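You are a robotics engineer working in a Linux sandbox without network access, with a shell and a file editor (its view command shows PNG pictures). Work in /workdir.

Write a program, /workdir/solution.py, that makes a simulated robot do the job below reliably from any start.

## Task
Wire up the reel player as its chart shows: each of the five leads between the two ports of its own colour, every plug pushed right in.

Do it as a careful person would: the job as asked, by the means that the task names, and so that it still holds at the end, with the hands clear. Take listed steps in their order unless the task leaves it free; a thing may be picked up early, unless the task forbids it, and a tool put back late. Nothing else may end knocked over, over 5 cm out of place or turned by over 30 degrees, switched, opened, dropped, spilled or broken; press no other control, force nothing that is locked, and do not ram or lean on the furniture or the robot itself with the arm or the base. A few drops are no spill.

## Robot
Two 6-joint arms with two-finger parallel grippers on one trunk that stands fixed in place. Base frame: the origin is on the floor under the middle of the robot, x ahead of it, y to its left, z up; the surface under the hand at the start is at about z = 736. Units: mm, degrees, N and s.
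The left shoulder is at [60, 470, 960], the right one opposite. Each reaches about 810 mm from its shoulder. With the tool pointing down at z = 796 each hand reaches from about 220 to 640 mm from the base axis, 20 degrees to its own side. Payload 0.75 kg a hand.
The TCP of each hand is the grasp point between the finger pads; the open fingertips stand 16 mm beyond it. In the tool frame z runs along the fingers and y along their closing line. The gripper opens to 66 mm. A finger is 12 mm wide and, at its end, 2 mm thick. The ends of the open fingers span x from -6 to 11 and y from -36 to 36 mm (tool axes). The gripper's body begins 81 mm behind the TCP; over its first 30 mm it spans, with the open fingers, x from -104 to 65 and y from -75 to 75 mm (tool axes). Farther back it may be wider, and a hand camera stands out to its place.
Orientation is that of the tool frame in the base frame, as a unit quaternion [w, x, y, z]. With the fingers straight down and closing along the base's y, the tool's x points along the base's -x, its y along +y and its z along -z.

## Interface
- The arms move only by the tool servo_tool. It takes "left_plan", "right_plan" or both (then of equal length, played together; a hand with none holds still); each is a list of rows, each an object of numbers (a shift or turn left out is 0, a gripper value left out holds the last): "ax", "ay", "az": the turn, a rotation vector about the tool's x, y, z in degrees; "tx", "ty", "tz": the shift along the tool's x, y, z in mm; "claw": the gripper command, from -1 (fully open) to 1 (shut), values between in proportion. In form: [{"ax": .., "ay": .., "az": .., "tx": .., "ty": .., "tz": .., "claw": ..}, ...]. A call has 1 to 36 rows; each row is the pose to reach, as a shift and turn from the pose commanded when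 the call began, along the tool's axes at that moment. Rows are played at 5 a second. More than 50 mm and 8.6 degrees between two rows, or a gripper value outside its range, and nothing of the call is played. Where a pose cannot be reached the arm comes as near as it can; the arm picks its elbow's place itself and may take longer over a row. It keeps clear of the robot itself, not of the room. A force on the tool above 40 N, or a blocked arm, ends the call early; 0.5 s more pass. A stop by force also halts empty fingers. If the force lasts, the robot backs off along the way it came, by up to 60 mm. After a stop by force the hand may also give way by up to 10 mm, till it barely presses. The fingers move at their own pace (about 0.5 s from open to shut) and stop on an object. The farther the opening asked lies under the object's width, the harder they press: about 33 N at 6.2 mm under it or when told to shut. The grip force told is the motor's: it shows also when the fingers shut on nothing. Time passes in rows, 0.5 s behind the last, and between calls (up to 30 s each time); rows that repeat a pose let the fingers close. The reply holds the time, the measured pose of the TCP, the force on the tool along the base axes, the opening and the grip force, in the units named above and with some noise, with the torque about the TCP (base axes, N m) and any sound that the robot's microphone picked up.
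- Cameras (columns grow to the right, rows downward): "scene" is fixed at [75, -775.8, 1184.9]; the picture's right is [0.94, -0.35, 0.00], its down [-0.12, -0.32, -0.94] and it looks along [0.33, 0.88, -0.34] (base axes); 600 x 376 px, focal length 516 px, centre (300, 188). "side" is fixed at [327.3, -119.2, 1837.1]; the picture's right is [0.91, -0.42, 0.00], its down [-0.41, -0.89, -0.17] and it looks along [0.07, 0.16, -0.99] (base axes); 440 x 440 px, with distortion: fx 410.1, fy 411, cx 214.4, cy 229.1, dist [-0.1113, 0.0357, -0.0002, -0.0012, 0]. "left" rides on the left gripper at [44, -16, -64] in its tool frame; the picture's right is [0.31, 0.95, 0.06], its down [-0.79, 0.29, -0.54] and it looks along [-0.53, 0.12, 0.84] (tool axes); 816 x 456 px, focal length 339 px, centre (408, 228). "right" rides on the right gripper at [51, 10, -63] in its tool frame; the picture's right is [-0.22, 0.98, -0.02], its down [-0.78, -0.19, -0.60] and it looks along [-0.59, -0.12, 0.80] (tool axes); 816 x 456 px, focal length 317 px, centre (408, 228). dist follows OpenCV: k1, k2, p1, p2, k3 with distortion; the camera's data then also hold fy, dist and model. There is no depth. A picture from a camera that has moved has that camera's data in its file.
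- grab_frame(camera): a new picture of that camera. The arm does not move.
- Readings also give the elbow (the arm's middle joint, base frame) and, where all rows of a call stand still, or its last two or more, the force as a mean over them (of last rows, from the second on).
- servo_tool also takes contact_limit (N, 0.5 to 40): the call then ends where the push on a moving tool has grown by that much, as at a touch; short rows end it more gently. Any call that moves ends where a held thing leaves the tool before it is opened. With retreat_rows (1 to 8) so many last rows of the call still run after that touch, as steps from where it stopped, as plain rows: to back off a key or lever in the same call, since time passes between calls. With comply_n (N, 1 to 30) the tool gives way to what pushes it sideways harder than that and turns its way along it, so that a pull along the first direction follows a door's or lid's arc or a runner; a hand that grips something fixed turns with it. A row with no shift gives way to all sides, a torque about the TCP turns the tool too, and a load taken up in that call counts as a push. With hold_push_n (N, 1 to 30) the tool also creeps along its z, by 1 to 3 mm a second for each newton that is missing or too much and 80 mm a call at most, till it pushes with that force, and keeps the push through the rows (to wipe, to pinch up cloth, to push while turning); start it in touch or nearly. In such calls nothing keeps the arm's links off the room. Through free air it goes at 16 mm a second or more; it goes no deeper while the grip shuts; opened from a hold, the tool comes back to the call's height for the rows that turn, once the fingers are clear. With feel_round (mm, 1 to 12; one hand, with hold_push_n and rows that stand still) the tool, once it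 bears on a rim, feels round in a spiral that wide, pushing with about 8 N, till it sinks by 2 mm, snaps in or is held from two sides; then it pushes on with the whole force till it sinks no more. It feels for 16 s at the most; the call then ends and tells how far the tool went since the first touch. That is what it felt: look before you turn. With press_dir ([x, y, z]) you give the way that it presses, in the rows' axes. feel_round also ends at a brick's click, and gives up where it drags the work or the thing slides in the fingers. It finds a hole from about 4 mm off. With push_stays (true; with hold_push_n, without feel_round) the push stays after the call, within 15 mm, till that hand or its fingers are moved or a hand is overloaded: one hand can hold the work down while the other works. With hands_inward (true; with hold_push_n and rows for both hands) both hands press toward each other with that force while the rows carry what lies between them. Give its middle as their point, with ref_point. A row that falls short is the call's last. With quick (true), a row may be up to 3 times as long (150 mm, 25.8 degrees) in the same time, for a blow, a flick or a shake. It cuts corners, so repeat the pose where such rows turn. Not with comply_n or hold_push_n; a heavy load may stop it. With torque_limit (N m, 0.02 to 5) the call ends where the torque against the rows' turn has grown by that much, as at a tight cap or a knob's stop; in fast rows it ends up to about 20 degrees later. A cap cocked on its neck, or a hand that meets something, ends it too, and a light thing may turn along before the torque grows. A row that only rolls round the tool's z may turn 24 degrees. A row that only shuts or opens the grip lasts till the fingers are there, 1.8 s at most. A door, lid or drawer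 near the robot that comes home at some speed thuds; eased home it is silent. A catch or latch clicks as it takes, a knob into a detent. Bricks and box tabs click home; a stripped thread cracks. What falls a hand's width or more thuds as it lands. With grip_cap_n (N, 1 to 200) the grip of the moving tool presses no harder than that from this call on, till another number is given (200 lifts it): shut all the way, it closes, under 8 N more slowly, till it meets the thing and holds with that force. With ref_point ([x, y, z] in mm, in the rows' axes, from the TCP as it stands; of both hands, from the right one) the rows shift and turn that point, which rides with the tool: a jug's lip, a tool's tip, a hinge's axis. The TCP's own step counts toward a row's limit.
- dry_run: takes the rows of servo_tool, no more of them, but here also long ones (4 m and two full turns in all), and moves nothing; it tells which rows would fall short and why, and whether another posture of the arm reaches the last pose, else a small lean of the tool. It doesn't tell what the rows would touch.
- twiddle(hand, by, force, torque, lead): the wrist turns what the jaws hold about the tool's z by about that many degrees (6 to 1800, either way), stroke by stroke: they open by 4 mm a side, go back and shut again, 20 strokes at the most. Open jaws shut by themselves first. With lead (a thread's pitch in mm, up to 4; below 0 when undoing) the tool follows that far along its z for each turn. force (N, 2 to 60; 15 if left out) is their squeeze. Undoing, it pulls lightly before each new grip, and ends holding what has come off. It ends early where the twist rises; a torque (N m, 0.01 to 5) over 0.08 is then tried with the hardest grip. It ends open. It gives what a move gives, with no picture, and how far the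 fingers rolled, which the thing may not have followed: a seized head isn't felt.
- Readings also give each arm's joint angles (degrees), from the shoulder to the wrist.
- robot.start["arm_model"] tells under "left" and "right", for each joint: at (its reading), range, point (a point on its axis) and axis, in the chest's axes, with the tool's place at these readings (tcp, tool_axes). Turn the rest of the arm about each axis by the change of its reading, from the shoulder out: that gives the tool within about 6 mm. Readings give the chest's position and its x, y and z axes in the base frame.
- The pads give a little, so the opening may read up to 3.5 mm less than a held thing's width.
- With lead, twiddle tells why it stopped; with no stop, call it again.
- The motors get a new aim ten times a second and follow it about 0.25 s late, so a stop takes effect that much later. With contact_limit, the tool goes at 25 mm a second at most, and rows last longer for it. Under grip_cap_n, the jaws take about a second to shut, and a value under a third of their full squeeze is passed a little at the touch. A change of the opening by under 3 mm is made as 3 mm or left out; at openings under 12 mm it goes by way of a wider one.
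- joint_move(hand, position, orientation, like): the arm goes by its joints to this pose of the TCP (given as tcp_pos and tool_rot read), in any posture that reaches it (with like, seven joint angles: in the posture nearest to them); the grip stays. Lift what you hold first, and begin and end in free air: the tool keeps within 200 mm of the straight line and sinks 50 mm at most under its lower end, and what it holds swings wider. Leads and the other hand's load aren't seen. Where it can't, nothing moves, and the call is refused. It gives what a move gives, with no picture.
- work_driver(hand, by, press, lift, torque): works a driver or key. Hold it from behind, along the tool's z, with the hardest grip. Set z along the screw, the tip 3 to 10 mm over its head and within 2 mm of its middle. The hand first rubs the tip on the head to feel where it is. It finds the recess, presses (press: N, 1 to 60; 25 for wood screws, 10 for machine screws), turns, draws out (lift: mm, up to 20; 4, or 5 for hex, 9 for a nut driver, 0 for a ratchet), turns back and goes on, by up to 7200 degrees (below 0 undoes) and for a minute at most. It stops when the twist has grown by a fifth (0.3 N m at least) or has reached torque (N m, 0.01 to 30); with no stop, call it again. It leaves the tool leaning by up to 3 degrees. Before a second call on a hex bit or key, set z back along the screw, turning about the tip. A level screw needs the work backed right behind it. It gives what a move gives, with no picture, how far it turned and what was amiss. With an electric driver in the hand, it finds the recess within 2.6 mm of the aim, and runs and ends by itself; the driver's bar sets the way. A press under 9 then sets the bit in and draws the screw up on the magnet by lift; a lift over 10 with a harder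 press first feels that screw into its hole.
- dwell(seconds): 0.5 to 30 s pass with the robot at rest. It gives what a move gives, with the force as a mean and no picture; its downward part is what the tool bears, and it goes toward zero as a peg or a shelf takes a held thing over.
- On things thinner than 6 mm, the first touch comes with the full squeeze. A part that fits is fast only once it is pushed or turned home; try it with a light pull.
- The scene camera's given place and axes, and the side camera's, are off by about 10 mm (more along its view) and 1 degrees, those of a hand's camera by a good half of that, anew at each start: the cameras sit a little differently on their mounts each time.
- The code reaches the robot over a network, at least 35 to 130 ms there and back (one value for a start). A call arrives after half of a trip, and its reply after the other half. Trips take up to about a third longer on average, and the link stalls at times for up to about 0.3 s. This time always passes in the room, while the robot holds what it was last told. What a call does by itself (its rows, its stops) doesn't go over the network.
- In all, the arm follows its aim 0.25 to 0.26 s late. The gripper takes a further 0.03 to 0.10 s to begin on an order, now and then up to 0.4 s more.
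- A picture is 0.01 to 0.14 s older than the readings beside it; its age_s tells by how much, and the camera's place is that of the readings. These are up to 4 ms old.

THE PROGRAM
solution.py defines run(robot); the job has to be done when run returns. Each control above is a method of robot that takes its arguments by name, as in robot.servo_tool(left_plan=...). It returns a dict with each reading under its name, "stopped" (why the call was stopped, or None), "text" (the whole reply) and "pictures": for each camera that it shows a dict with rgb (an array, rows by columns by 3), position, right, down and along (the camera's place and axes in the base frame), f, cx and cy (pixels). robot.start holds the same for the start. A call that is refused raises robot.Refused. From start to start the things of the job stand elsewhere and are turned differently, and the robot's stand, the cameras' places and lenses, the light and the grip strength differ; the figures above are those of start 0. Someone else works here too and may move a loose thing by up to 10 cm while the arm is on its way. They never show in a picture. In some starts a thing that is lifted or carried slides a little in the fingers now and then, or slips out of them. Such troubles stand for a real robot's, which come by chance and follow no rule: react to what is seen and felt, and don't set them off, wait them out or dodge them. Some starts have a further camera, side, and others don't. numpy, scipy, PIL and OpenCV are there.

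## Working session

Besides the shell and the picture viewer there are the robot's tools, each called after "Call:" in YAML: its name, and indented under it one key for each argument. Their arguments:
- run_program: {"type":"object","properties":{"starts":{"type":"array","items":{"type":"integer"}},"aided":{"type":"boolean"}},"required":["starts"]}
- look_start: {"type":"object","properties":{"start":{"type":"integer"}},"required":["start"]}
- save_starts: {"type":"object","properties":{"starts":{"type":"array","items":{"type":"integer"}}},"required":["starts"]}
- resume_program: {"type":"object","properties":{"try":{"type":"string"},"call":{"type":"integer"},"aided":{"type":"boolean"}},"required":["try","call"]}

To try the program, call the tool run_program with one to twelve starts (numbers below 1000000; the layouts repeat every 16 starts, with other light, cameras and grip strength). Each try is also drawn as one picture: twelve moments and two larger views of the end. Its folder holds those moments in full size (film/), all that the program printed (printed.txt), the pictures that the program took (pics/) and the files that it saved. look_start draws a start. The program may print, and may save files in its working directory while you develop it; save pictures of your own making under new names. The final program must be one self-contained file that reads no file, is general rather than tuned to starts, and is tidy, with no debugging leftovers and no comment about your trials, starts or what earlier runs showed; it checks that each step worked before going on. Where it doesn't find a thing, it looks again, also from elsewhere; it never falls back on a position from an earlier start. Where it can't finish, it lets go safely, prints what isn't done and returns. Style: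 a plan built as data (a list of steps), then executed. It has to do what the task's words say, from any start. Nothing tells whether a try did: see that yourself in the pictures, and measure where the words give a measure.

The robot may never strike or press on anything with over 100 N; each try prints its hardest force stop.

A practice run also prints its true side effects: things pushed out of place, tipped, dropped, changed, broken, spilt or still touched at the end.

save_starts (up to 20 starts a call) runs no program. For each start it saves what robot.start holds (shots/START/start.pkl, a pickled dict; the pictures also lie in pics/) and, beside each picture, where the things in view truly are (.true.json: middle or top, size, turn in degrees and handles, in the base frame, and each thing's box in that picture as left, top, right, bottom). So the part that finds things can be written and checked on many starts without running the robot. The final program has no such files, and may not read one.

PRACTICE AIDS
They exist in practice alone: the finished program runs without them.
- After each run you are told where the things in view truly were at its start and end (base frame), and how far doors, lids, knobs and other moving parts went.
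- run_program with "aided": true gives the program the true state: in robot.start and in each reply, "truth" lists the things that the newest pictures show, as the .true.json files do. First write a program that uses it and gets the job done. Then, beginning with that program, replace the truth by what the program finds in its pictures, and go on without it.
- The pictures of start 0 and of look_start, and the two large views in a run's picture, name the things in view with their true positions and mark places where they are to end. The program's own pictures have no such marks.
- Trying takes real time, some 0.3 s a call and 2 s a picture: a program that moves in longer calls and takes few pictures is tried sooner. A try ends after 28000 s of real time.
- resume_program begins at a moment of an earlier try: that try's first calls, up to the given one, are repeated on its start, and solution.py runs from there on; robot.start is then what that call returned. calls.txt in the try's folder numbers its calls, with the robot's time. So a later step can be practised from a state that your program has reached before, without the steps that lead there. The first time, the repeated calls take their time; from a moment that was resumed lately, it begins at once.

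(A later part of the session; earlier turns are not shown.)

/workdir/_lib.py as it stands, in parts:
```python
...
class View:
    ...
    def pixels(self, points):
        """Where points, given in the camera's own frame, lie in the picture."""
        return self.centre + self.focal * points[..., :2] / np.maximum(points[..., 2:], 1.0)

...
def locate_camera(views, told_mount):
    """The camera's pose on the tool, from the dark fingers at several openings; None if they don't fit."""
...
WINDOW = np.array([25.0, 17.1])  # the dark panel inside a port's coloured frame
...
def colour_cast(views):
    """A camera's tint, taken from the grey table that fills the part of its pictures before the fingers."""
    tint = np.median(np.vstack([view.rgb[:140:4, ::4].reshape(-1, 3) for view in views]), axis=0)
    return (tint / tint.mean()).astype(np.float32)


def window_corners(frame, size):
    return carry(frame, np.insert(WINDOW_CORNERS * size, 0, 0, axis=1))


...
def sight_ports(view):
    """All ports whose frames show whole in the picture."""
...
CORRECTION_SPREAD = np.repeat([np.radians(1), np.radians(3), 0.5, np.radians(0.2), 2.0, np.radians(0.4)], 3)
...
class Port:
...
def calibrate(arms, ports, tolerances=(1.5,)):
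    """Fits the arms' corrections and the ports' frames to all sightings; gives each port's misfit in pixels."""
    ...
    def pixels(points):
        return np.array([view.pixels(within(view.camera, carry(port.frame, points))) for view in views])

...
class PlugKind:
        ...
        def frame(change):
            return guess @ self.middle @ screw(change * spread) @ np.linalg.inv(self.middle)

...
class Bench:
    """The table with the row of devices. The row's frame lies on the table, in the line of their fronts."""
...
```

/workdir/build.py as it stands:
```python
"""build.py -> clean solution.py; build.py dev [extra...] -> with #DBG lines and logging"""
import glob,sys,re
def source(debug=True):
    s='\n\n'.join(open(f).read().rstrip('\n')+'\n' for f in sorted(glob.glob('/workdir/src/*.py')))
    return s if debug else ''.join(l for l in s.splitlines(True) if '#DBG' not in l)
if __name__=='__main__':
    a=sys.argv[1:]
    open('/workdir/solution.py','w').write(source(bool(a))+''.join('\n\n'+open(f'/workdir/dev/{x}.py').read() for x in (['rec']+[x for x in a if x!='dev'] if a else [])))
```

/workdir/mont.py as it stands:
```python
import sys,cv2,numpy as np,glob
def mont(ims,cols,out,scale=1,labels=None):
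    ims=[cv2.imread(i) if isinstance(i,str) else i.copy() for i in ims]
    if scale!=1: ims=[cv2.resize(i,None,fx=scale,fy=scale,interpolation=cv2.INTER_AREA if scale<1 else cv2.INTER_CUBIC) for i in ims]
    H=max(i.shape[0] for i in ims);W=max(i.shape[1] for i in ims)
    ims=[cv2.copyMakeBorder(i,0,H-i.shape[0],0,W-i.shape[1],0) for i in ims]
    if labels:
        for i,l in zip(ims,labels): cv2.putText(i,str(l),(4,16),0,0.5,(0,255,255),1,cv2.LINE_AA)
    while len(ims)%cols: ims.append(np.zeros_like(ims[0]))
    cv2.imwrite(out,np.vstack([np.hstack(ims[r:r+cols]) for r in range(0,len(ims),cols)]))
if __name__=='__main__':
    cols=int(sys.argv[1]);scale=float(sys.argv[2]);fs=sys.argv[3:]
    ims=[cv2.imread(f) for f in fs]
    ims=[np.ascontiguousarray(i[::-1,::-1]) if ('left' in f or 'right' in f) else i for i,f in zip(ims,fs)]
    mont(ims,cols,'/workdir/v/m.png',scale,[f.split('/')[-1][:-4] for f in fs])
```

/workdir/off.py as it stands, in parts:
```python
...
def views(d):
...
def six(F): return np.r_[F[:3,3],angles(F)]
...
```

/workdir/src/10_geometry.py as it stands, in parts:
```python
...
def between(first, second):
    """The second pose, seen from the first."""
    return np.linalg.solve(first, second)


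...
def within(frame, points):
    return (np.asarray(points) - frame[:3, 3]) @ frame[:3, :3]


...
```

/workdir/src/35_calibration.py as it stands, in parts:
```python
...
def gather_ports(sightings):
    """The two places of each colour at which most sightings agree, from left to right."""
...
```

```bash
cd /workdir && ./sm 021; cat src/30_ports.py src/20_pictures.py
```

```text
== 021_start17 [949 1184s]
[277] STOPPED r1 l 40N [301] PRESS yellow left 35 push 26 [-1.9 -0.8 0.9] False 
== 021_start18 [139 217s]
Not done: find the ports (not all ports were seen)
Not done: plug in the five leads (the ports were not found)
[83] !not all ports were seen [139] !not all ports were seen 
== 021_start19 [1085 1400s]
[121] !a pose is out of reach [128] RELAY drag left 5 -34 28 [187] RELAY left 20 -13 22 [-144.0 54.5] [558] PRESS red right 35 push 21.0 [-5.0 -0.5 -0.5] False [776] PRESS white left 25 push 22 [-3.7 -0.3 0.3] False [786] PRESS white left 25 push 25.0 [-3.1 -0.1 0.1] False [798] STOPPED r1 l 40N [967] PRESS red right 15 push 22.0 [-5.9 -1.1 2.2] False [979] PRESS red right 15 push 27.0 [-1.2 -1.0 2.8] False [991] PRESS red right 15 push 31.0 [0.1 -1.1 3.0] False 
== 021_start20 [1127 1564s]
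[505] PRESS red left 35 push 22 [-4.4 -0.8 0.1] False [515] STOPPED r1 l 40N [522] STOPPED r1 l 40N [544] PRESS red left 35 push 20 [-4.2 -0.6 0.1] False [554] PRESS red left 35 push 25.0 [-3.8 -0.7 -0.1] False [621] !no loose plug is to be seen [694] PRESS white left 15 push 21 [-4.0 -0.4 0.2] False [732] RELAY right 20 -13 29 [-84.0 -49.2] [794] RELAY right 30 -13 24 [-84.0 -19.2] [963] PRESS red right 30 push 21.0 [-3.1 0.4 0.3] False [976] STOPPED r1 r 40N [1052] STOPPED r1 r 40N 
== 021_start21 [1678 2311s]
[205] STOPPED r1 l 40N [498] PRESS white left 20 push 20 [-2.8 0.3 -0.3] False [509] PRESS white left 20 push 26.0 [-0.1 0.4 0.1] False [589] PRESS red right 20 push 21.0 [-5.9 0.5 0.6] False [650] RELAY left 30 -13 22 [-64.0 -80.6] [783] RELAY drag right 20 -92 16 [830] !something keeps the fingers from the plug [843] RELAY drag right 5 -62 33 [919] STOPPED r1 r 40N [926] STOPPED r1 r 40N [962] !the plug is not where it was seen [1028] !the plug is not where it was seen [1094] !the plug is not where it was seen [1171] STOPPED r1 r 50N [1173] !r1 r 50N [1227] RELAY drag right 5 -32 21 [1276] STOPPED r1 r 54N [1278] !r1 r 54N [1288] RELAY drag right -10 -32 27 [1483] !the plug is not where it was seen [1588] PRESS green right 35 push 20.0 [-4.6 0.1 0.2] False [1595] STOPPED r1 r 40N [1602] STOPPED r1 r 40N 
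== 021_start22 [910 1130s]
[454] STOPPED r1 l 40N [666] STOPPED r1 r 40N [672] STOPPED r1 r 40N [679] STOPPED r1 r 40N 
== 021_start23 [139 220s]
Not done: find the ports (not all ports were seen)
Not done: plug in the five leads (the ports were not found)
[83] !not all ports were seen [139] !not all ports were seen 
== 021_start25 [946 1134s]
[296] PRESS red right 20 push 22.0 [-2.7 0.4 -0.4] False [377] STOPPED r2 r 40N [452] PRESS green right 25 push 20.0 [-5.0 0.2 -0.4] False [610] PRESS white left 15 push 21.0 [-4.2 0.1 0.8] False [770] PRESS yellow left 35 push 20.0 [-4.7 0.8 0.1] False [924] PRESS blue right 35 push 26 [-1.4 -0.1 0.4] False 
== 021_start28 [1011 1297s]
[156] STOPPED r1 r 40N [375] PRESS white left 40 push 22.0 [-4.4 -0.6 0.2] False [385] PRESS white left 40 push 25.0 [-7.4 -0.8 -2.4] False [397] PRESS white left 40 push 31.0 [-6.5 -1.0 -1.9] False [626] PRESS white left 25 push 20 [-5.3 -0.0 3.9] False [636] PRESS white left 25 push 25.0 [-4.5 0.1 3.9] False [650] STOPPED r1 l 40N [748] STOPPED r1 r 40N [753] STOPPED r1 r 40N [758] STOPPED r1 r 40N [781] PRESS green right 35 push 20 [-5.3 -0.4 -0.3] False [932] PRESS red right 15 push 20 [-5.1 0.1 1.0] False 
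== 021_start30 [971 1206s]
[229] STOPPED r2 l 40N [299] PRESS red right 15 push 22 [-4.0 -1.2 -0.3] False [311] STOPPED r1 r 40N [380] PRESS green right 15 push 22.0 [-1.6 -1.0 -0.3] False [635] !something keeps the fingers from the plug [645] RELAY drag right 20 -35 22 [748] RELAY left 30 -13 24 [-104.0 280.7] 
== 021_start31 [948 1256s]
[160] STOPPED r1 r 40N [376] PRESS red right 20 push 21.0 [-2.0 0.1 -0.6] False [643] RELAY right 30 -13 30 [-64.0 -154.7] 
== 021_start32 [997 1304s]
[321] STOPPED r1 l 40N [428] !the plug is not where it was seen [511] PRESS white left 15 push 22.0 [-0.9 1.0 0.5] False [686] STOPPED r1 r 40N [916] PRESS red right 25 push 21 [-3.4 0.1 -0.3] False 
# ---------------------------------------------------------------- ports

COLOURS = ("white", "yellow", "blue", "green", "red")
HUES = {"red": 0, "yellow": 48, "green": 135, "blue": 215}
WINDOW = np.array([25.0, 17.1])  # the dark panel inside a port's coloured frame
WINDOW_CORNERS = np.array([(-1, 1), (1, 1), (1, -1), (-1, -1)]) / 2
PORT_PITCH, PORT_HEIGHT = 44.0, 38.5  # all sizes are nominal; the pitch of the ports on the player tells their scale


def hue_and_saturation(rgb):
    hsv = cv2.cvtColor(np.reshape(rgb, (-1, 1, 3)).astype(np.float32), cv2.COLOR_RGB2HSV).reshape(np.shape(rgb))
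    return hsv[..., 0], hsv[..., 1]


def hue_distance(hue, colour):
    return abs((hue - HUES[colour] + 180) % 360 - 180)


def name_colour(rgb):
    hue, saturation = hue_and_saturation(rgb)
    return "white" if saturation < 0.33 else min(HUES, key=lambda colour: hue_distance(hue, colour))


def colour_cast(views):
    """A camera's tint, taken from the grey table that fills the part of its pictures before the fingers."""
    tint = np.median(np.vstack([view.rgb[:140:4, ::4].reshape(-1, 3) for view in views]), axis=0)
    return (tint / tint.mean()).astype(np.float32)


def window_corners(frame, size):
    return carry(frame, np.insert(WINDOW_CORNERS * size, 0, 0, axis=1))


def dark_quadrangles(bright):
    for level in np.geomspace(16, 150, 14):
        contours, tree = cv2.findContours((bright > level).astype(np.uint8), cv2.RETR_CCOMP, cv2.CHAIN_APPROX_SIMPLE)
        for contour, links in zip(contours, tree[0] if contours else ()):
            if links[3] >= 0 and (area := cv2.contourArea(contour)) > 120:
                corners = cv2.approxPolyDP(cv2.convexHull(contour), 0.16 * np.sqrt(area), True)
                if len(corners) == 4 and 0.88 < area / cv2.contourArea(corners) < 1.25:
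                    yield corners[:, 0].astype(float)


def sharpen_quadrangle(bright, corners, reaches=(2.5, 1.5)):
    """The corners moved onto the straight edges round a dark panel, or None where there are no such edges."""
    for reach in reaches:
        lines = []
        for first, second in zip(corners, np.roll(corners, -1, axis=0)):
            parts = np.linspace(0.15, 0.85, 15)
            normal = unit((second - first)[::-1] * [1, -1])
            normal *= np.sign(normal @ (first - corners.mean(axis=0)))
            shift, strength = find_edges(bright, first + np.outer(parts, second - first), np.tile(normal, (15, 1)), reach)
            line = np.polyfit(parts, shift, 1)
            if strength.min() < 2 or np.std(np.polyval(line, parts) - shift) > 0.45:
                return None
            lines.append(np.cross([*(first + line[1] * normal), 1], [*(second + line.sum() * normal), 1]))
        crossings = np.cross(np.roll(lines, 1, axis=0), lines)
        corners = crossings[:, :2] / crossings[:, 2:]
    return corners


@dataclass
class Sighting:
    """A port in one picture."""
    view: View
    corners: np.ndarray
    colour: str
    place: np.ndarray


def place_window(view, corners):
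    """Orders the corners and finds where an upright window that looks like this would stand."""
    camera = view.camera
    rays = view.rays(corners) @ camera[:3, :3].T
    if np.linalg.det(rays[:3]) > 0:
        corners, rays = corners[::-1], rays[::-1]
    for turn in range(4):
        across = np.cross(np.eye(3), np.roll(rays, turn, axis=0)[:, None])
        system = np.concatenate([across, across[:, :, :2] * WINDOW_CORNERS[:, :1, None]], axis=2).reshape(12, 5)
        target = -(across[:, :, 2] * WINDOW_CORNERS[:, 1:] * WINDOW[1]).ravel()
        solution = np.linalg.lstsq(system, target, rcond=None)[0]
        width = np.linalg.norm(solution[3:]) / WINDOW[0]
        ahead = solution[:3] @ rays[0] > 40 and solution[4] > abs(solution[3])
        if ahead and 0.7 < width < 1.4 and np.linalg.norm(system @ solution - target) < 4:
            return np.roll(corners, turn, axis=0), camera[:3, 3] + solution[:3] / np.sqrt(width)
    return None, None


def sight_ports(view):
    """All ports whose frames show whole in the picture."""
    bright = blurred(view.rgb.max(axis=2), 0.7)
    sightings = []
    for corners in dark_quadrangles(bright):
        if any(np.linalg.norm(corners.mean(axis=0) - known.corners.mean(axis=0)) < 8 for known in sightings):
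            continue
        corners = sharpen_quadrangle(bright, corners)
        if corners is None or not view.shows(corners).all():
            continue
        corners, place = place_window(view, corners)
        if corners is None or abs(place[2] - 775) > 60:
            continue
        spokes = (corners + np.roll(corners, 1, axis=0)) / 2 - corners.mean(axis=0)
        frame = sample(view.rgb, corners.mean(axis=0) + 1.11 * spokes).mean(axis=0)
        sightings.append(Sighting(view, corners, name_colour(frame / view.arm.tint), place))
    return sightings
# ---------------------------------------------------------------- pictures


def told_camera(picture):
    return pose_from_axes(picture["position"], [picture["right"], picture["down"], picture["along"]])


class View:
    """A picture of a hand camera, with the arm's joints and opening at that moment."""

    def __init__(self, arm, picture):
        self.arm, self.opening = arm, arm.opening
        self.rgb = np.asarray(picture["rgb"])
        self.focal = picture["f"]
        self.centre = np.array([picture["cx"], picture["cy"]]) - 0.5
        exact = arm.chain.inverse(told_camera(picture) @ np.linalg.inv(arm.told_mount), arm.joints)
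        self.joints = arm.joints if exact is None else exact

    @property
    def tool(self):
        return self.arm.model.forward(self.joints)

    @property
    def camera(self):
        return self.tool @ self.arm.mount

    def pixels(self, points):
        """Where points, given in the camera's own frame, lie in the picture."""
        return self.centre + self.focal * points[..., :2] / np.maximum(points[..., 2:], 1.0)

    def rays(self, pixels):
        return unit(np.insert((pixels - self.centre) / self.focal, 2, 1.0, axis=-1))

    def shows(self, pixels, margin=3):
        return np.all((pixels > margin) & (pixels < np.array(self.rgb.shape[1::-1]) - 1 - margin), axis=-1)


def blurred(image, width):
    return cv2.GaussianBlur(image.astype(np.float32), (0, 0), width)


def sample(image, pixels):
    if image.ndim == 3:
        return np.stack([sample(image[..., k], pixels) for k in range(image.shape[2])], axis=-1)
    return ndimage.map_coordinates(image, [pixels[..., 1], pixels[..., 0]], np.float32, order=1, mode="nearest")


def outline(corners, spacing=3.0):
    """Points along the convex hull of pixels: their shares of each corner, and their outward normals."""
    hull = cv2.convexHull(corners.astype(np.float32), returnPoints=False).ravel()
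    sides = corners[np.roll(hull, -1)] - corners[hull]
    ends = np.r_[0, np.cumsum(np.linalg.norm(sides, axis=1) + 1e-9)]
    count = int(np.clip(ends[-1] / spacing, 8, 400))
    marks = (np.arange(count) + 0.5) * ends[-1] / count
    side = np.searchsorted(ends, marks) - 1
    part = ((marks - ends[side]) / np.diff(ends)[side])[:, None]
    pick = np.eye(len(corners))
    return (1 - part) * pick[hull[side]] + part * pick[np.roll(hull, -1)[side]], unit(sides[side, ::-1] * [1, -1])


def find_edges(image, pixels, normals, reach, either=0.0):
    """How far along each normal the clearest near rise lies, and its strength; a fall counts by the share either."""
    marks = np.arange(-reach - 1, reach + 1.1, 0.5)
    profile = sample(image, pixels[:, None] + marks[:, None] * normals[:, None])
    rise = profile[:, 2:] - profile[:, :-2]
    rise = np.maximum(rise, -either * rise)
    before, middle, after = rise[:, :-2], rise[:, 1:-1], rise[:, 2:]
    marks = marks[2:-2]
    peaks = np.where((middle >= before) & (middle > after), np.maximum(middle, 0), 0)
    best = np.arange(len(pixels)), np.argmax(peaks * np.exp(-(marks / reach) ** 2), axis=1)
    bend = np.minimum(before - 2 * middle + after, -1e-6)[best]
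    return marks[best[1]] + np.clip(0.25 * (before - after)[best] / bend, -0.25, 0.25), peaks[best]
```

```bash
cd /workdir && cat off.py | head -80; ls runs/021_start18 runs/021_start18/pics | head -30; cat show2.py
```

```text
"""offline access: everything of src/ plus logs of tries"""
import build,sys,pickle,json,glob,time
open('/workdir/_lib.py','w').write(build.source())
import _lib
from _lib import *
from kin import load
from mont import mont
np.set_printoptions(precision=2,suppress=True,linewidth=200)
_lib.dbg=print
class Stub:
    def __init__(s,st): s.start=st
def views(d):
    L=load(d);r=Stub(L[1][1].get('start',L[0][2]));A={h:Arm(r,h) for h in('left','right')};V=[];n=0
    for name,kw,o in L:
        n+=name not in('note','start')
        if 'left_tcp_pos' in o:
            for a in A.values(): a.read(o)
        if name=='grab_frame' and kw['camera'] in A:
            p=dict(o['pictures'][kw['camera']]);p['rgb']=cv2.imread(o['file'])[...,::-1].copy();V.append(View(A[kw['camera']],p));V[-1].truth=o.get('truth');V[-1].n=n
    return A,V
def bgr(v,g=.75): return np.ascontiguousarray((255*(v.rgb[...,::-1]/255)**g).astype('u1'))
def crop(v,px,size=120,z=3,c=None,col=(0,255,0)):
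    c=np.round((px.min(0)+px.max(0))/2 if c is None else c)-size//2
    im=cv2.warpAffine(bgr(v),np.array([[z,0,-c[0]*z],[0,z,-c[1]*z]],float),(int(size*z),int(size*z)),flags=cv2.INTER_CUBIC)
    for p in px: cv2.circle(im,tuple(np.round((p-c)*z*16).astype(int).tolist()),8,col,-1,cv2.LINE_AA,4)
    return np.ascontiguousarray(im[::-1,::-1])
def cal(d):
    A,V=views(d);N={}
    for n,k,o in load(d):
        if n=='note' and 'cal' in k: N=k
    for a,(c,m,t) in zip(A.values(),N['cal']): a.correction,a.mount,a.tint,a.model=c,m,t,a.chain.corrected(c)
    return A,{v.n:v for v in V},N,{c:PlugKind(c,N['scale']) for c in COLOURS}
def overlay(v,K,F,size=130,z=3,held=False):
    T=F if held else between(v.tool,F);P=K.outline(v,T)[0];C=between(v.arm.mount,T)
    return crop(v,v.pixels(carry(C,P)),size,z,c=v.pixels(carry(C,(-14,0,0))))
def job(d):
    A,V,N,K=cal(d);J=Job.__new__(Job);L=load(d);J.__init__(Stub(L[0][2]));J.arms=list(A.values());J.bench=Bench([Port(*p) for p in N['ports']]);J.hands=[Hand(a,J.bench) for a in J.arms]
    return J,V
def six(F): return np.r_[F[:3,3],angles(F)]
_lib.six=six
def brief(b,ms): return ' '.join('(%.0f %.0f %.0f | %.2f %.2f)'%(*six(between(b.row,m.frame))[[0,1,3]],m.support,m.visible) for m in ms)
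_lib.brief=brief
runs/021_start18:
calls.txt
dbg.txt
film
film.png
log.pkl
pics
printed.txt
solution.py

runs/021_start18/pics:
000_left.json
000_left.png
000_right.json
000_right.png
000_scene.json
000_scene.png
000_side.json
000_side.png
007_left.json
007_left.png
010_left.json
010_left.png
014_left.json
014_left.png
017_left.json
017_left.png
022_right.json
022_right.png
026_right.json
"""show2.py cols scale RUN:n,n,... RUN:n,..."""
import sys,cv2,numpy as np
from kin import load
from mont import mont
ims=[];L=[];sc=float(sys.argv[2])
for a in sys.argv[3:]:
    r,ns=a.split(':');F={};n=0
    for name,kw,o in load('runs/'+r):
        n+=name not in('note','start')
        if name=='grab_frame': F[n]=o['file']
    for x in ns.split(','):
        k=max(k for k in F if k<=int(x));i=cv2.imread(F[k]);hand='left' in F[k] or 'right' in F[k]
        if hand: i=i[::-1,::-1]
        if hand and sc<0: i=i[:400,208:608]
        ims.append(np.ascontiguousarray((255*(i/255)**.8).astype('u1')));L.append(r[9:]+':'+str(k))
mont(ims,int(sys.argv[1]),'v/m.png',abs(sc),L)
```

```bash
cd /workdir && cat src/35_calibration.py && cat > d16.py <<'E'
from off import *
for d in sys.argv[1:]:
    A,V=views('runs/'+d)
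    for a in A.values():
        W=[v for v in V if v.arm is a]
        m=locate_camera(W[:4],a.told_mount); a.mount=m if m is not None else a.told_mount
        a.tint=colour_cast(W[4:13]); print(a.name,a.tint, m is not None)
    S=[]
    for v in V[8:26]:
        s=sight_ports(v); S+=s
        print(v.n,v.arm.name,' '.join('%s(%.0f %.0f %.0f)'%(x.colour[0],*x.place) for x in sorted(s,key=lambda x:-x.place[1])))
    P=gather_ports(S)
    print([(p.colour,len(p.sightings),p.frame[:3,3].round()) for p in P])
E
OPENBLAS_NUM_THREADS=1 python3 d16.py 021_start18 021_start23
```

```text
# ---------------------------------------------------------------- calibration of the arms on the ports

CORRECTION_SPREAD = np.repeat([np.radians(1), np.radians(3), 0.5, np.radians(0.2), 2.0, np.radians(0.4)], 3)


@dataclass(eq=False)
class Port:
    """A socket. Its frame lies in its mouth, with x pointing in and z up."""
    colour: str
    frame: np.ndarray
    sightings: list = field(default_factory=list)
    taken: bool = False  # a plug sticks in it
    pressed: bool = False  # that plug has clicked, or has stood several firm pushes
    snags: int = 0  # how often another lead has come up with its plug
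    awkward: bool = False  # its plug could not be taken where it lies


def gather_ports(sightings):
    """The two places of each colour at which most sightings agree, from left to right."""
    ports = []
    for colour in COLOURS:
        left = [sighting for sighting in sightings if sighting.colour == colour]
        for _ in range(2):
            places = np.reshape([sighting.place for sighting in left], (-1, 3))
            gaps = np.linalg.norm(places[:, None] - places, axis=2)
            gaps = gaps[np.exp(-(gaps / 30) ** 2).sum(axis=1).argmax()] if left else gaps
            if np.sum(gaps < 55) >= 3:
                agreeing = list(itertools.compress(left, gaps < 55))
                ports.append(Port(colour, pose(np.median(places[gaps < 55], axis=0)), agreeing))
                left = list(itertools.compress(left, gaps > 100))
    return sorted(ports, key=lambda port: -port.frame[1, 3])


def calibrate(arms, ports, tolerances=(1.5,)):
    """Fits the arms' corrections and the ports' frames to all sightings; gives each port's misfit in pixels."""
    sightings = [sighting for port in ports for sighting in port.sightings]
    port_of = np.repeat(np.arange(len(ports)), [len(port.sightings) for port in ports])
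    arm_of = np.array([arms.index(sighting.view.arm) for sighting in sightings])
    joints = np.array([sighting.view.joints for sighting in sightings])
    focal = np.array([sighting.view.focal for sighting in sightings])[:, None, None]
    seen = np.array([sighting.corners - sighting.view.centre for sighting in sightings])

    def unpack(values):
        return values[:36].reshape(2, 18) * CORRECTION_SPREAD, values[39:].reshape(-1, 3), values[36], values[37:39]

    def errors(values):
        corrections, places, yaw, size = unpack(values)
        cameras = np.zeros((len(sightings), 4, 4))
        for k, arm in enumerate(arms):
            cameras[arm_of == k] = arm.chain.corrected(corrections[k]).forward(joints[arm_of == k]) @ arm.mount
        corners = places[port_of, None] + window_corners(pose(yaw=yaw), size)
        corners = (corners - cameras[:, None, :3, 3]) @ cameras[:, :3, :3]
        return focal * corners[..., :2] / corners[..., 2:] - seen

    def misfit(values, tolerance):
        _, places, yaw, _ = unpack(values)
        error = errors(values)
        shift = error.mean(axis=1, keepdims=True)
        out_of_line = within(pose(places.mean(axis=0), yaw), places)[:, ::2]
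        measured = np.r_[shift.ravel() / 0.3, (error - shift).ravel() / 0.5, out_of_line.ravel() / 0.1]
        return np.r_[softened(measured, tolerance), values[:36]]

    values = np.concatenate([arm.correction / CORRECTION_SPREAD for arm in arms]
                            + [angles(ports[0].frame)[:1], WINDOW] + [port.frame[:3, 3] for port in ports])
    for tolerance in tolerances:
        values = least_squares(misfit, values, args=[tolerance], x_scale="jac", ftol=1e-5, max_nfev=40).x
    corrections, places, yaw, _ = unpack(values)
    for arm, correction in zip(arms, corrections):
        arm.correction, arm.model = correction, arm.chain.corrected(correction)
    for port, place in zip(ports, places):
        port.frame = pose(place, yaw)
    shifts = np.linalg.norm(errors(values).mean(axis=1), axis=1)
    return np.array([np.median(shifts[port_of == k]) for k in range(len(ports))])


def refined_frame(port, sightings, scale):
    """A port's frame as near sightings show it."""
    def misfit(shift):
        corners = window_corners(port.frame @ pose(shift), WINDOW * scale)
        error = np.array([seen.view.pixels(within(seen.view.camera, corners)) - seen.corners for seen in sightings])
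        common = error.mean(axis=1, keepdims=True)
        return np.r_[softened(np.r_[common.ravel() / 0.3, (error - common).ravel() / 0.6], 3), shift / 1.0]

    return port.frame @ pose(least_squares(misfit, np.zeros(3)).x)


def frame_behind_plug(port, views, images, scale):
    """A port's frame from the top and the sides of its window, in pictures that are bright where they have its colour."""
    corners, shift = window_corners(pose(), WINDOW * scale), np.zeros(3)
    points = np.vstack([np.linspace(corners[k - 1], corners[k], 16)[2:-2] for k in range(3)])

    def pixels(points):
        return np.array([view.pixels(within(view.camera, carry(port.frame, points))) for view in views])

    def misfit(shift):
        gaps = ((pixels(points + shift) - seen) * normals).sum(axis=2)
        return np.r_[softened(np.clip(strength / 5, 0, 1) * gaps, reach / 4).ravel(), shift]

    sides = np.diff(pixels(np.roll(corners, 1, axis=0)), axis=1)
    normals = np.repeat(unit(sides[..., ::-1] * [-1, 1]), 12, axis=1)
    for reach, inward in ((12, 3), (4, 0), (2, 0)):
        starts = pixels(points + shift) - inward * normals
        found, strength = np.moveaxis([find_edges(*edges, reach) for edges in zip(images, starts, normals)], 1, 0)
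        seen = starts + found[..., None] * normals
        shift = least_squares(misfit, shift).x
    return port.frame @ pose(shift)
left [1.05 1.02 0.93] True
right [1.06 1.   0.94] True
31 right b(482 -243 804) g(473 -327 806)
34 right y(507 -32 792) b(498 -83 795) g(489 -131 797) r(483 -176 798) g(464 -330 800)
37 right r(488 -162 804) b(482 -232 806) g(472 -312 809) r(472 -410 806)
40 right b(493 -70 800) g(489 -114 801) r(484 -158 801)
43 right b(511 -77 801) g(506 -122 801) r(503 -169 798) r(474 -418 802)
46 right w(520 27 793) y(500 -23 802) b(496 -67 802) g(492 -111 802) r(488 -155 802)
49 right y(513 120 802) w(506 25 802) y(502 -20 802) b(497 -63 802) g(492 -107 803) r(488 -151 803)
52 right b(491 -70 797) g(487 -114 797) r(483 -158 798) b(476 -228 799)
55 right g(468 -323 801)
59 left w(550 226 808)
62 left y(527 115 796) w(514 9 789)
65 left w(555 221 803) y(520 103 802)
68 left y(519 100 801)
71 left w(571 229 801) y(543 107 801)
74 left w(547 208 809) y(525 97 804) w(505 2 801) w(794 -275 811)
77 left w(542 198 813) y(524 93 807) w(506 -0 802) y(500 -44 800) b(490 -88 798) g(481 -132 797)
80 left y(516 100 798) w(498 5 793)
83 left 
[('white', 5, array([550., 221., 808.])), ('yellow', 8, array([522., 101., 802.])), ('white', 6, array([506.,   7., 797.])), ('yellow', 4, array([501., -28., 801.])), ('blue', 7, array([496., -70., 800.])), ('green', 7, array([ 489., -114.,  801.])), ('red', 7, array([ 488., -158.,  801.])), ('blue', 3, array([ 482., -232.,  804.])), ('green', 4, array([ 470., -325.,  803.]))]
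left [1.1  0.99 0.92] True
right [1.12 1.04 0.84] True
31 right r(590 -216 782)
34 right b(548 -56 797) g(570 -135 794) r(592 -222 792)
37 right g(556 -129 783)
40 right r(530 24 786) b(545 -50 786) g(564 -132 786) r(590 -221 783)
43 right b(539 -43 797) g(564 -123 790) r(595 -213 779)
46 right r(539 29 780) b(542 -48 787) g(563 -129 786) r(587 -217 784)
49 right w(490 196 786) y(502 156 785) b(509 112 786) g(519 70 786) r(530 28 785) b(543 -45 787) g(563 -127 786) r(587 -216 785)
52 right g(520 64 784) r(531 22 783) g(563 -133 784) r(586 -220 783)
55 right 
59 left y(477 311 789) b(518 126 791) g(528 83 791) r(541 38 789)
62 left y(474 314 789) w(498 215 787) y(512 170 784) b(520 128 785) g(539 76 779) r(553 27 777) b(544 -16 792)
65 left w(457 432 781) y(477 305 787) w(498 204 789) y(508 162 789) b(516 119 791)
68 left y(475 304 783) w(495 202 785) y(506 160 785) b(513 117 786) g(522 74 787) r(532 32 787)
71 left y(474 306 792) w(499 208 789) y(511 166 787) b(520 122 788) g(530 79 789)
74 left w(494 201 786) y(504 160 786) b(513 117 787) g(523 75 787) r(533 32 787)
77 left y(504 156 784) b(512 112 785) g(521 70 786) r(531 28 786) b(545 -45 788) g(563 -127 789) r(588 -216 787)
80 left w(496 203 784) y(505 161 784) b(513 118 786) g(522 76 786) r(531 33 787) b(545 -38 788)
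83 left w(452 425 786) y(478 309 787) w(499 210 789) y(509 167 789)
[('yellow', 6, array([476., 307., 788.])), ('white', 8, array([497., 204., 787.])), ('yellow', 9, array([506., 161., 785.])), ('blue', 9, array([513., 118., 786.])), ('green', 9, array([522.,  75., 786.])), ('red', 10, array([532.,  29., 786.])), ('blue', 8, array([545., -45., 788.])), ('green', 8, array([ 563., -129.,  786.])), ('red', 8, array([ 589., -217.,  783.]))]
```

```bash
cd /workdir && grep -h " cal \|^cal\|\] cal" runs/02[01]_*/dbg.txt | cut -c1-220; cat src/10_geometry.py | sed -n 1,100p
```

```text
[83 121s] cal [0.3 0.1 0.2 0.2 0.1 0.1 0.2 0.2 0.1 0.2] [6, 10, 8, 6, 9, 10, 11, 11, 6, 5] 0.9907952866239836 [530.5 -30.9 773.6 -4.2 -0.0 0.0]
[83 127s] cal [0.3 0.2 0.2 0.2 0.2 0.2 0.2 0.2 0.2 0.2] [4, 6, 11, 9, 9, 8, 6, 9, 8, 6] 1.0414739857547177 [506.7 51.7 775.3 5.7 -0.0 0.0]
[83 122s] cal [0.1 0.2 0.1 0.1 0.2 0.1 0.2 0.1 0.2 0.3] [5, 8, 7, 5, 7, 11, 10, 7, 5, 4] 1.0459973870635948 [516.0 -63.8 775.4 -8.3 -0.0 0.0]
[83 124s] cal [0.2 0.1 0.1 0.1 0.1 0.1 0.1 0.1 0.2 0.2] [6, 8, 10, 8, 10, 9, 8, 9, 8, 6] 1.0317581514624423 [527.1 39.5 777.3 3.1 -0.0 0.0]
[83 122s] cal [0.1 0.1 0.1 0.2 0.1 0.2 0.2 0.2 0.2 0.1] [8, 11, 9, 8, 5, 10, 11, 9, 7, 5] 1.0182084344939784 [495.3 -41.9 769.6 -4.4 -0.0 0.0]
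[83 124s] cal [0.5 0.3 0.2 0.1 0.1 0.1 0.1 0.1 0.2 0.3] [5, 7, 8, 8, 8, 8, 9, 8, 8, 7] 0.9550767067605921 [535.5 27.9 770.9 3.0 -0.0 0.0]
[83 123s] cal [0.4 0.2 0.1 0.2 0.2 0.2 0.2 0.1 0.2 0.2] [4, 6, 8, 11, 9, 8, 8, 8, 8, 7] 0.9798955026824068 [511.9 75.4 770.9 9.5 -0.0 0.0]
[83 122s] cal [0.2 0.1 0.2 0.2 0.1 0.2 0.2 0.2 0.2 0.5] [5, 8, 8, 8, 7, 8, 9, 7, 6, 4] 0.9605298338138376 [515.1 -47.6 775.4 -4.1 -0.0 0.0]
[83 126s] cal [0.3 0.1 0.1 0.1 0.1 0.2 0.1 0.7 0.9 1.1] [4, 4, 7, 7, 6, 6, 6, 8, 7, 4] 0.9811061387596639 [524.5 52.0 774.1 -3.4 -0.0 0.0]
[83 130s] cal [0.1 0.1 0.1 0.1 0.1 0.2 0.1 0.2 0.2 0.2] [4, 5, 8, 8, 8, 10, 10, 8, 7, 7] 1.0179388576155548 [527.9 94.8 778.7 10.9 -0.0 0.0]
[83 125s] cal [0.2 0.1 0.1 0.1 0.1 0.1 0.1 0.1 0.2 0.2] [3, 8, 8, 9, 10, 9, 8, 11, 9, 7] 1.035517407789552 [522.8 116.9 781.4 11.8 -0.0 0.0]
[83 121s] cal [0.3 0.3 0.2 0.2 0.2 0.1 0.1 0.2 0.2 0.2] [5, 7, 8, 6, 6, 8, 8, 9, 7, 6] 1.012463382519847 [519.6 -26.6 777.8 -3.3 -0.0 0.0]
[83 126s] cal [0.1 0.2 0.1 0.1 0.1 0.1 0.1 0.1 0.1 0.2] [7, 6, 10, 9, 8, 9, 8, 8, 9, 7] 1.0303985120364532 [519.2 48.3 777.0 6.3 -0.0 0.0]
[83 126s] cal [0.1 0.1 0.1 0.1 0.1 0.1 0.1 0.1 0.2 0.7] [6, 9, 7, 7, 7, 11, 9, 10, 6, 4] 0.9614366532701346 [515.1 -47.8 774.1 -4.1 -0.0 0.0]
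[83 130s] cal [0.2 0.1 0.2 0.1 0.2 0.1 0.2 0.1 0.1 0.2] [3, 7, 7, 9, 10, 9, 11, 10, 8, 8] 1.009006964801503 [542.0 127.2 786.9 12.7 -0.0 0.0]
[83 130s] cal [0.2 0.2 0.2 0.2 0.2 0.2 0.2 1.0 1.0 2.0] [4, 5, 7, 8, 7, 6, 5, 8, 7, 4] 0.9808135586174577 [524.1 52.5 773.2 -3.1 -0.0 0.0]
[83 124s] cal [0.2 0.2 0.2 0.1 0.1 0.1 0.1 0.1 0.0 0.1] [4, 6, 9, 9, 9, 11, 10, 9, 8, 8] 1.0195162715679944 [528.8 95.2 780.8 10.9 -0.0 0.0]
[83 122s] cal [0.3 0.1 0.2 0.1 0.1 0.1 0.1 0.2 0.4 0.1] [7, 3, 9, 8, 7, 6, 8, 8, 7, 6] 1.0547723594592047 [511.1 34.5 778.8 3.2 -0.0 0.0]
[83 128s] cal [0.1 0.2 0.2 0.1 0.1 0.1 0.1 0.1 0.1 0.2] [8, 10, 7, 7, 10, 11, 10, 9, 7, 4] 1.0452745915931223 [515.6 -64.4 775.0 -8.3 -0.0 0.0]
[83 122s] cal [0.3 0.2 0.2 0.2 0.2 0.2 0.2 0.2 0.2 0.1] [4, 9, 7, 9, 7, 11, 11, 9, 5, 4] 1.018781404621768 [494.5 -42.3 768.4 -4.5 -0.0 0.0]
[83 129s] cal [0.2 0.2 0.1 0.1 0.1 0.1 0.1 0.1 0.1 0.4] [5, 8, 8, 8, 7, 7, 9, 11, 7, 6] 0.9545135410546325 [535.3 27.1 772.1 3.0 -0.0 0.0]
[83 129s] cal [0.2 0.2 0.3 0.2 0.2 0.1 0.1 0.2 0.1 0.2] [4, 6, 9, 10, 9, 8, 8, 9, 7, 7] 0.9823394656018029 [511.5 75.4 770.4 9.5 -0.0 0.0]
import contextlib
import copy
import itertools
from dataclasses import dataclass, field

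import cv2
import numpy as np
from scipy import ndimage
from scipy.optimize import least_squares
from scipy.spatial import ConvexHull
from scipy.spatial.transform import Rotation

# ---------------------------------------------------------------- geometry
# Poses are 4 x 4 matrices in millimetres; joint angles are in radians.


def pose(place=(0, 0, 0), yaw=0.0, pitch=0.0, roll=0.0):
    """A pose from a place and angles in degrees; a positive pitch raises its x axis."""
    result = np.eye(4)
    result[:3, :3] = Rotation.from_euler("ZYX", [yaw, -pitch, roll], degrees=True).as_matrix()
    result[:3, 3] = place
    return result


def angles(frame):
    """Yaw, pitch and roll of a pose, as pose() takes them."""
    return Rotation.from_matrix(frame[:3, :3]).as_euler("ZYX", degrees=True) * [1, -1, 1]


FINGERS_DOWN = np.diag([-1.0, 1.0, -1.0, 1.0])


def tool_pose(place, yaw=0.0, pitch=0.0, roll=0.0):
    """The tool with its fingers down; a positive pitch points them ahead."""
    return pose(place, yaw, pitch, roll) @ FINGERS_DOWN


def screw(step):
    """The pose made of a shift and a rotation vector."""
    result = np.eye(4)
    result[:3, :3] = cv2.Rodrigues(np.array(step[3:], float))[0]
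    result[:3, 3] = step[:3]
    return result


def unscrew(frame):
    return np.r_[frame[:3, 3], Rotation.from_matrix(frame[:3, :3]).as_rotvec()]


def between(first, second):
    """The second pose, seen from the first."""
    return np.linalg.solve(first, second)


def carry(frame, points):
    return np.asarray(points) @ frame[:3, :3].T + frame[:3, 3]


def within(frame, points):
    return (np.asarray(points) - frame[:3, 3]) @ frame[:3, :3]


def raised(frame, height):
    return pose((0, 0, height)) @ frame


def level(frame):
    return pose(frame[:3, 3], angles(frame)[0])


def distance(first, second):
    return np.linalg.norm(first[:3, 3] - second[:3, 3])


def unit(vectors):
    return vectors / (np.linalg.norm(vectors, axis=-1, keepdims=True) + 1e-12)


def lattice(*marks):
    return np.stack(np.meshgrid(*marks, indexing="ij"), axis=-1)


def softened(errors, tolerance):
    """Errors in a form whose squares grow only slowly beyond the tolerance, so that outliers don't rule a fit."""
    return np.sign(errors) * tolerance * np.sqrt(np.log1p((errors / tolerance) ** 2))


def pose_from_axes(place, axes):
    left, _, right = np.linalg.svd(np.transpose(axes))
    result = pose(place)
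    result[:3, :3] = left @ right
    return result


def straight_line(start, end, spacing=12.0):
    """Poses on the straight way from start to end, without the start."""
    step = unscrew(between(start, end))
    count = 1 + int(max(np.linalg.norm(step[:3]), 300 * np.linalg.norm(step[3:])) / spacing)
    return [start @ screw(step * k / count) for k in range(1, count + 1)]
```

```bash
cd /workdir && python3 show2.py 3 0.6 021_start18:31,34,37,43,55,59 021_start23:59,65,83
```

```text
(no output)
```

View /workdir/v/m.png

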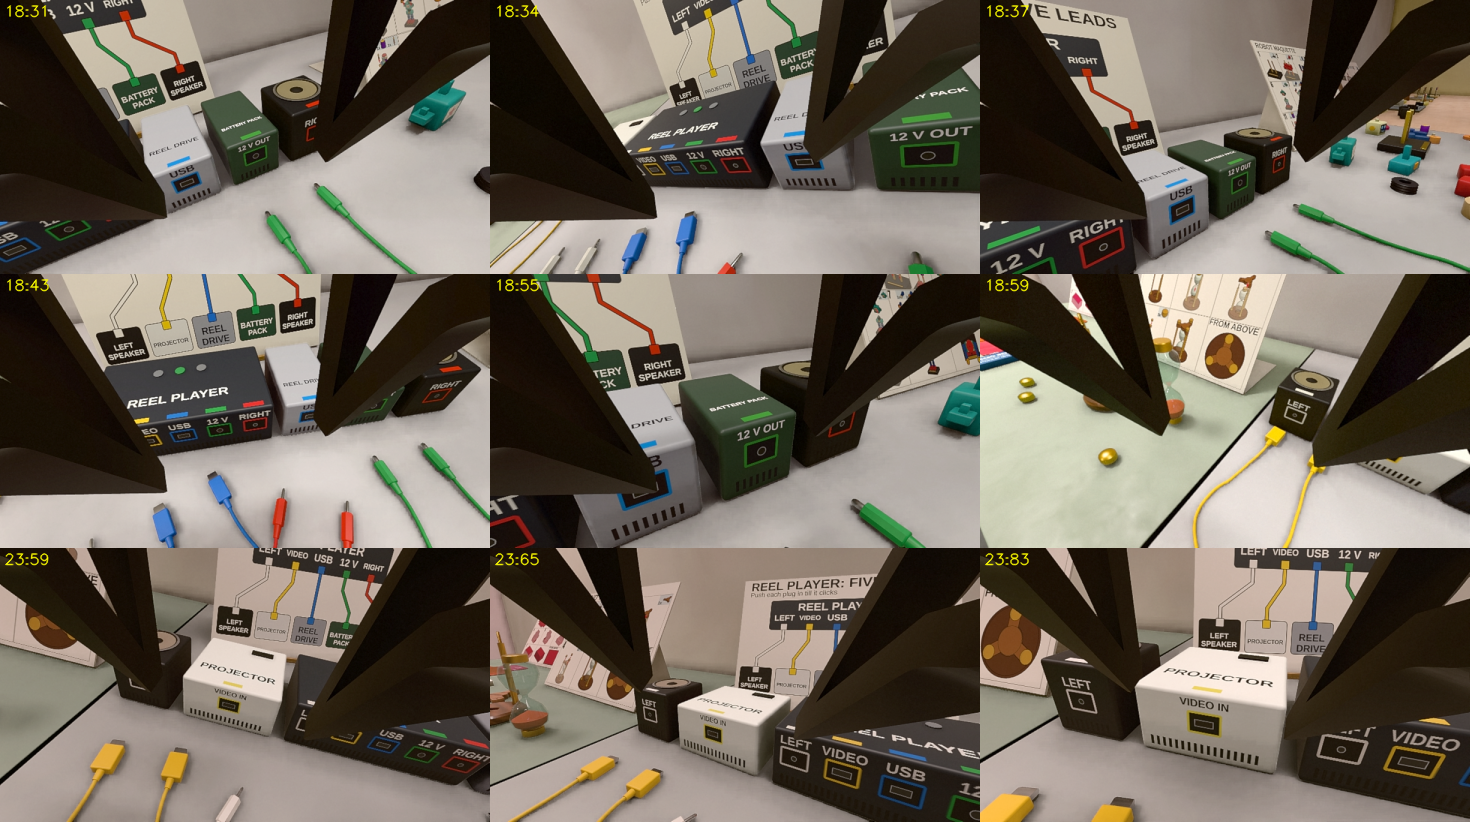

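```bash
cd /workdir && cat > d17.py <<'E'
from off import *
for d in sys.argv[1:]:
    A,V=views('runs/'+d)
    for a in A.values():
        W=[v for v in V if v.arm is a]
        m=locate_camera(W[:4],a.told_mount); a.mount=m if m is not None else a.told_mount
        a.tint=colour_cast(W[4:13]); print(a.name,six(between(a.told_mount,a.mount)))
    S=[s for v in V[8:26] for s in sight_ports(v)]
    P=gather_ports(S); arms=list(A.values())
    print(calibrate(arms,P,(100,20,1.5)))
    for a in arms: print(a.name,(a.correction/CORRECTION_SPREAD).round(1))
    B=Bench(P)
    for v in V[8:26]:
        out=[]
        for k,p in enumerate(P):
            for s in p.sightings:
                if s.view is v:
                    e=(v.pixels(within(v.camera,window_corners(p.frame,WINDOW*B.scale)))-s.corners).mean(0)
                    out.append('%d(%.1f %.1f)'%(k,*e))
        print(v.n,v.arm.name,np.degrees(v.joints).round(),' '.join(out))
E
OPENBLAS_NUM_THREADS=1 python3 d17.py 021_start21 020_start5; sed -n 100,151p src/10_geometry.py
```

```text
left [ 3.66  1.75 -4.58 -0.24 -0.21  0.32]
right [ 2.4  -6.45 14.36  0.7  -0.98 -3.84]
[0.23 0.2  0.17 0.23 0.21 0.25 0.22 0.95 1.04 2.04]
left [-1.   0.   0.1  1.8 -0.7  0.5 -0.5 -0.3 -0.3 -0.2 -1.1 -0.   0.1  1.  -0.2 -0.  -0.2  0.4]
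right [ 0.  -0.6  0.4 -0.5  0.   0.9  2.9  1.  -0.5 -0.1  8.8  0.1 -0.1 -1.   0.2 -2.1  1.9  0. ]
31 right [ 42.  -0. 117. -15.  55.  60.] 9(0.0 -3.9)
34 right [ 26.   3. 126.  34.  31. -34.] 5(-0.5 -0.7) 6(-0.5 -0.5) 7(-0.2 0.1) 8(0.0 1.0)
37 right [ 59.  27.  91. -36.  79. 101.] 8(0.4 -4.6) 9(-1.2 -5.4)
40 right [ 59.  21. 109. -64.  36. 121.] 7(0.8 -1.7)
43 right [49. 19. 83. -4. 74. 45.] 7(1.6 -4.2) 8(1.0 -4.5)
46 right [ 61.  29.  92. -46.  46.  65.] 5(-0.6 -0.0) 6(-0.5 -0.0) 7(-0.7 -0.1) 8(-3.4 -0.2)
49 right [ 66.  36.  83. -54.  47.  89.] 3(0.4 -0.1) 4(0.3 -0.1) 5(0.2 -0.0) 6(-0.0 0.1) 7(-0.1 0.2)
52 right [ 58.  28. 105. -67.  41. 109.] 7(0.2 1.2) 8(-0.1 0.4) 9(0.1 0.1)
55 right [ 41.  17. 112. -35.  49.  77.] 9(-0.1 -0.1)
59 left [ 42.  -0. 117. -14.  54.  60.] 0(0.0 0.1) 1(0.2 -0.0) 3(-0.1 -0.1) 4(-0.5 -0.2)
62 left [ 26.   3. 126.  34.  31. -34.] 0(0.2 -0.0) 2(0.2 -0.1) 3(0.3 -0.0)
65 left [ 59.  27.  91. -36.  79. 101.] 0(-0.2 0.2) 1(-0.0 -0.0) 2(0.1 -0.1)
68 left [ 59.  21. 109. -64.  36. 121.] 2(0.0 -0.0) 3(0.0 -0.1) 4(0.1 -0.1)
71 left [49. 19. 84. -4. 74. 45.] 1(0.2 -0.1) 2(0.1 -0.1) 3(0.1 0.0) 4(0.1 0.1)
74 left [ 61.  29.  92. -45.  46.  65.] 1(-0.3 -0.0) 2(-0.3 -0.1) 3(-0.3 -0.1) 4(-0.2 -0.1) 5(-0.2 -0.1) 7(-0.3 1.1) 8(-0.4 0.1)
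77 left [ 66.  36.  82. -54.  47.  89.] 1(0.0 0.2) 2(0.1 0.0) 3(0.1 0.0) 4(0.2 0.0) 5(0.3 -0.0) 6(0.2 -0.1) 7(0.5 -0.1) 8(0.1 -0.0)
80 left [ 58.  28. 105. -66.  41. 108.] 2(-0.3 0.1) 3(-0.2 0.2) 4(-0.1 0.2) 5(-0.0 0.2) 6(0.1 0.2)
83 left [ 41.  17. 112. -35.  48.  77.] 0(-0.4 -0.1)
left [ 1.05  3.08  9.97 -0.36 -0.02 -0.31]
right [ 7.65 -0.73 -1.23  1.04 -0.94 -3.19]
[0.28 0.14 0.09 0.1  0.11 0.15 0.15 0.68 0.89 1.08]
left [-1.  -0.1  0.1  1.8 -0.7  0.4 -0.  -0.7 -0.6  0.2 -1.  -0.   0.1  1.1  0.6  0.4  0.2  0.4]
right [-0.  -0.7  0.2 -0.4  0.1  0.7  4.  -0.6 -0.9  1.  11.2  0.  -0.1 -1.1 -0.6 -1.5  1.4 -0. ]
31 right [ 43.  -0. 118. -15.  55.  60.] 7(1.8 -0.1) 9(0.1 -1.3)
34 right [ 26.   3. 127.  34.  31. -34.] 6(-1.8 -0.3) 7(-1.3 -0.1) 8(-0.8 0.3)
37 right [ 60.  28.  90. -36.  79. 101.] 8(0.6 -0.4) 9(-0.2 -1.4)
40 right [ 59.  21. 109. -64.  36. 121.] 7(-0.1 -1.0)
43 right [49. 19. 84. -4. 74. 45.] 7(-0.3 -1.2) 8(-0.2 -1.7)
46 right [ 61.  29.  91. -45.  46.  65.] 5(-0.2 -0.0) 6(-0.1 -0.1) 7(-0.2 -0.0) 8(-1.3 0.0)
49 right [ 66.  36.  82. -54.  47.  89.] 2(0.1 -0.1) 3(0.0 -0.1) 4(0.0 -0.0) 5(0.1 -0.0) 6(-0.0 0.0) 7(0.0 0.3) 8(-0.1 0.6)
52 right [ 58.  28. 105. -67.  41. 108.] 6(0.3 0.4) 7(0.1 0.1) 8(-0.0 -0.3) 9(0.1 -0.1)
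55 right [ 41.  17. 112. -35.  48.  77.] 8(1.0 2.5) 9(-0.1 0.9)
59 left [ 42.  -0. 117. -14.  54.  60.] 0(0.1 0.4) 1(0.1 0.1)
62 left [ 26.   3. 126.  34.  31. -34.] 0(0.0 0.1) 2(0.1 -0.1) 3(0.1 -0.0)
65 left [ 60.  28.  91. -36.  79. 102.] 0(0.1 0.1) 1(0.2 0.2)
68 left [ 59.  21. 109. -64.  36. 121.] 2(0.1 0.1) 3(0.1 0.1) 4(0.2 0.1)
71 left [49. 19. 84. -3. 74. 45.] 2(-0.0 -0.0) 3(-0.1 -0.0) 4(-0.1 -0.1) 5(-0.1 -0.1)
74 left [ 61.  29.  92. -45.  46.  64.] 1(-0.1 -0.0) 2(0.0 -0.1) 3(0.0 -0.0) 4(0.0 -0.1) 5(0.1 -0.1) 6(0.1 -0.1)
77 left [ 66.  36.  83. -54.  46.  89.] 1(-0.2 -0.0) 2(0.0 0.0) 3(-0.0 0.0) 4(0.0 0.0) 5(0.1 0.1) 6(0.0 0.0) 7(0.0 0.2)
80 left [ 58.  28. 105. -67.  41. 109.] 2(-0.2 -0.2) 3(-0.1 -0.1) 4(-0.2 -0.0) 5(-0.1 0.1)
83 left [ 41.  17. 112. -35.  49.  77.] 0(-0.4 -0.3)


class Chain:
    """The kinematics of one arm."""

    def __init__(self, model, chest):
        self.moving = [k for k, (low, high) in enumerate(model["range"]) if high > low]
        self.zero = np.radians(model["at"])[self.moving]
        self.limits = np.radians(model["range"])[self.moving]
        self.points = np.array(model["point"])[self.moving] + chest
        self.axes = unit(np.array(model["axis"])[self.moving])
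        self.tool = pose_from_axes(np.add(model["tcp"], chest), model["tool_axes"])
        self.root = np.eye(4)
        self.hinges = np.zeros((6, 4, 4))
        self.hinges[:, :3, :3] = np.cross(np.eye(3), self.axes[:, None])
        self.hinges[:, :3, 3] = np.cross(self.points, self.axes)

    def corrected(self, correction):
        """The chain with offsets on its six readings, and with a shift and turn of its tool and of its shoulder."""
        chain = copy.copy(self)
        chain.zero, chain.tool = self.zero - correction[:6], self.tool @ screw(correction[6:12])
        chain.root = pose(self.points[0]) @ screw(correction[12:]) @ pose(-self.points[0])
        return chain

    def links(self, joints):
        turn = (joints - self.zero)[..., None, None]
        steps = np.eye(4) + np.sin(turn) * self.hinges + (1 - np.cos(turn)) * (self.hinges @ self.hinges)
        return list(itertools.accumulate(np.moveaxis(steps, -3, 0), np.matmul, initial=self.root))[1:]

    def forward(self, joints):
        return self.links(joints)[-1] @ self.tool

    def jacobian(self, joints):
        links = self.links(joints)
        tcp = carry(links[-1], self.tool[:3, 3])
        axes = np.array([link[:3, :3] @ axis for link, axis in zip(links, self.axes)])
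        arms = np.array([tcp - carry(link, point) for link, point in zip(links, self.points)])
        return np.hstack([np.cross(axes, arms), axes]).T

    def inverse(self, goal, joints):
        """The joints near the given ones that reach the goal, with elbow and wrist bent down, or None."""
        joints = joints.copy()
        for _ in range(30):
            tool = self.forward(joints)
            error = (unscrew(between(tool, goal)).reshape(2, 3) @ tool[:3, :3].T).ravel()
            step = np.linalg.lstsq(self.jacobian(joints), error, rcond=None)[0]
            joints += step / max(1.0, abs(step).max() / 0.4)
            joints[[2, 4]] = np.maximum(joints[[2, 4]], 0.03)
            if abs(step).max() < 1e-4:
                joints[[3, 5]] = (joints[[3, 5]] + np.pi) % (2 * np.pi) - np.pi
                return joints if np.all((joints > self.limits[:, 0]) & (joints < self.limits[:, 1])) else None
        return None
```

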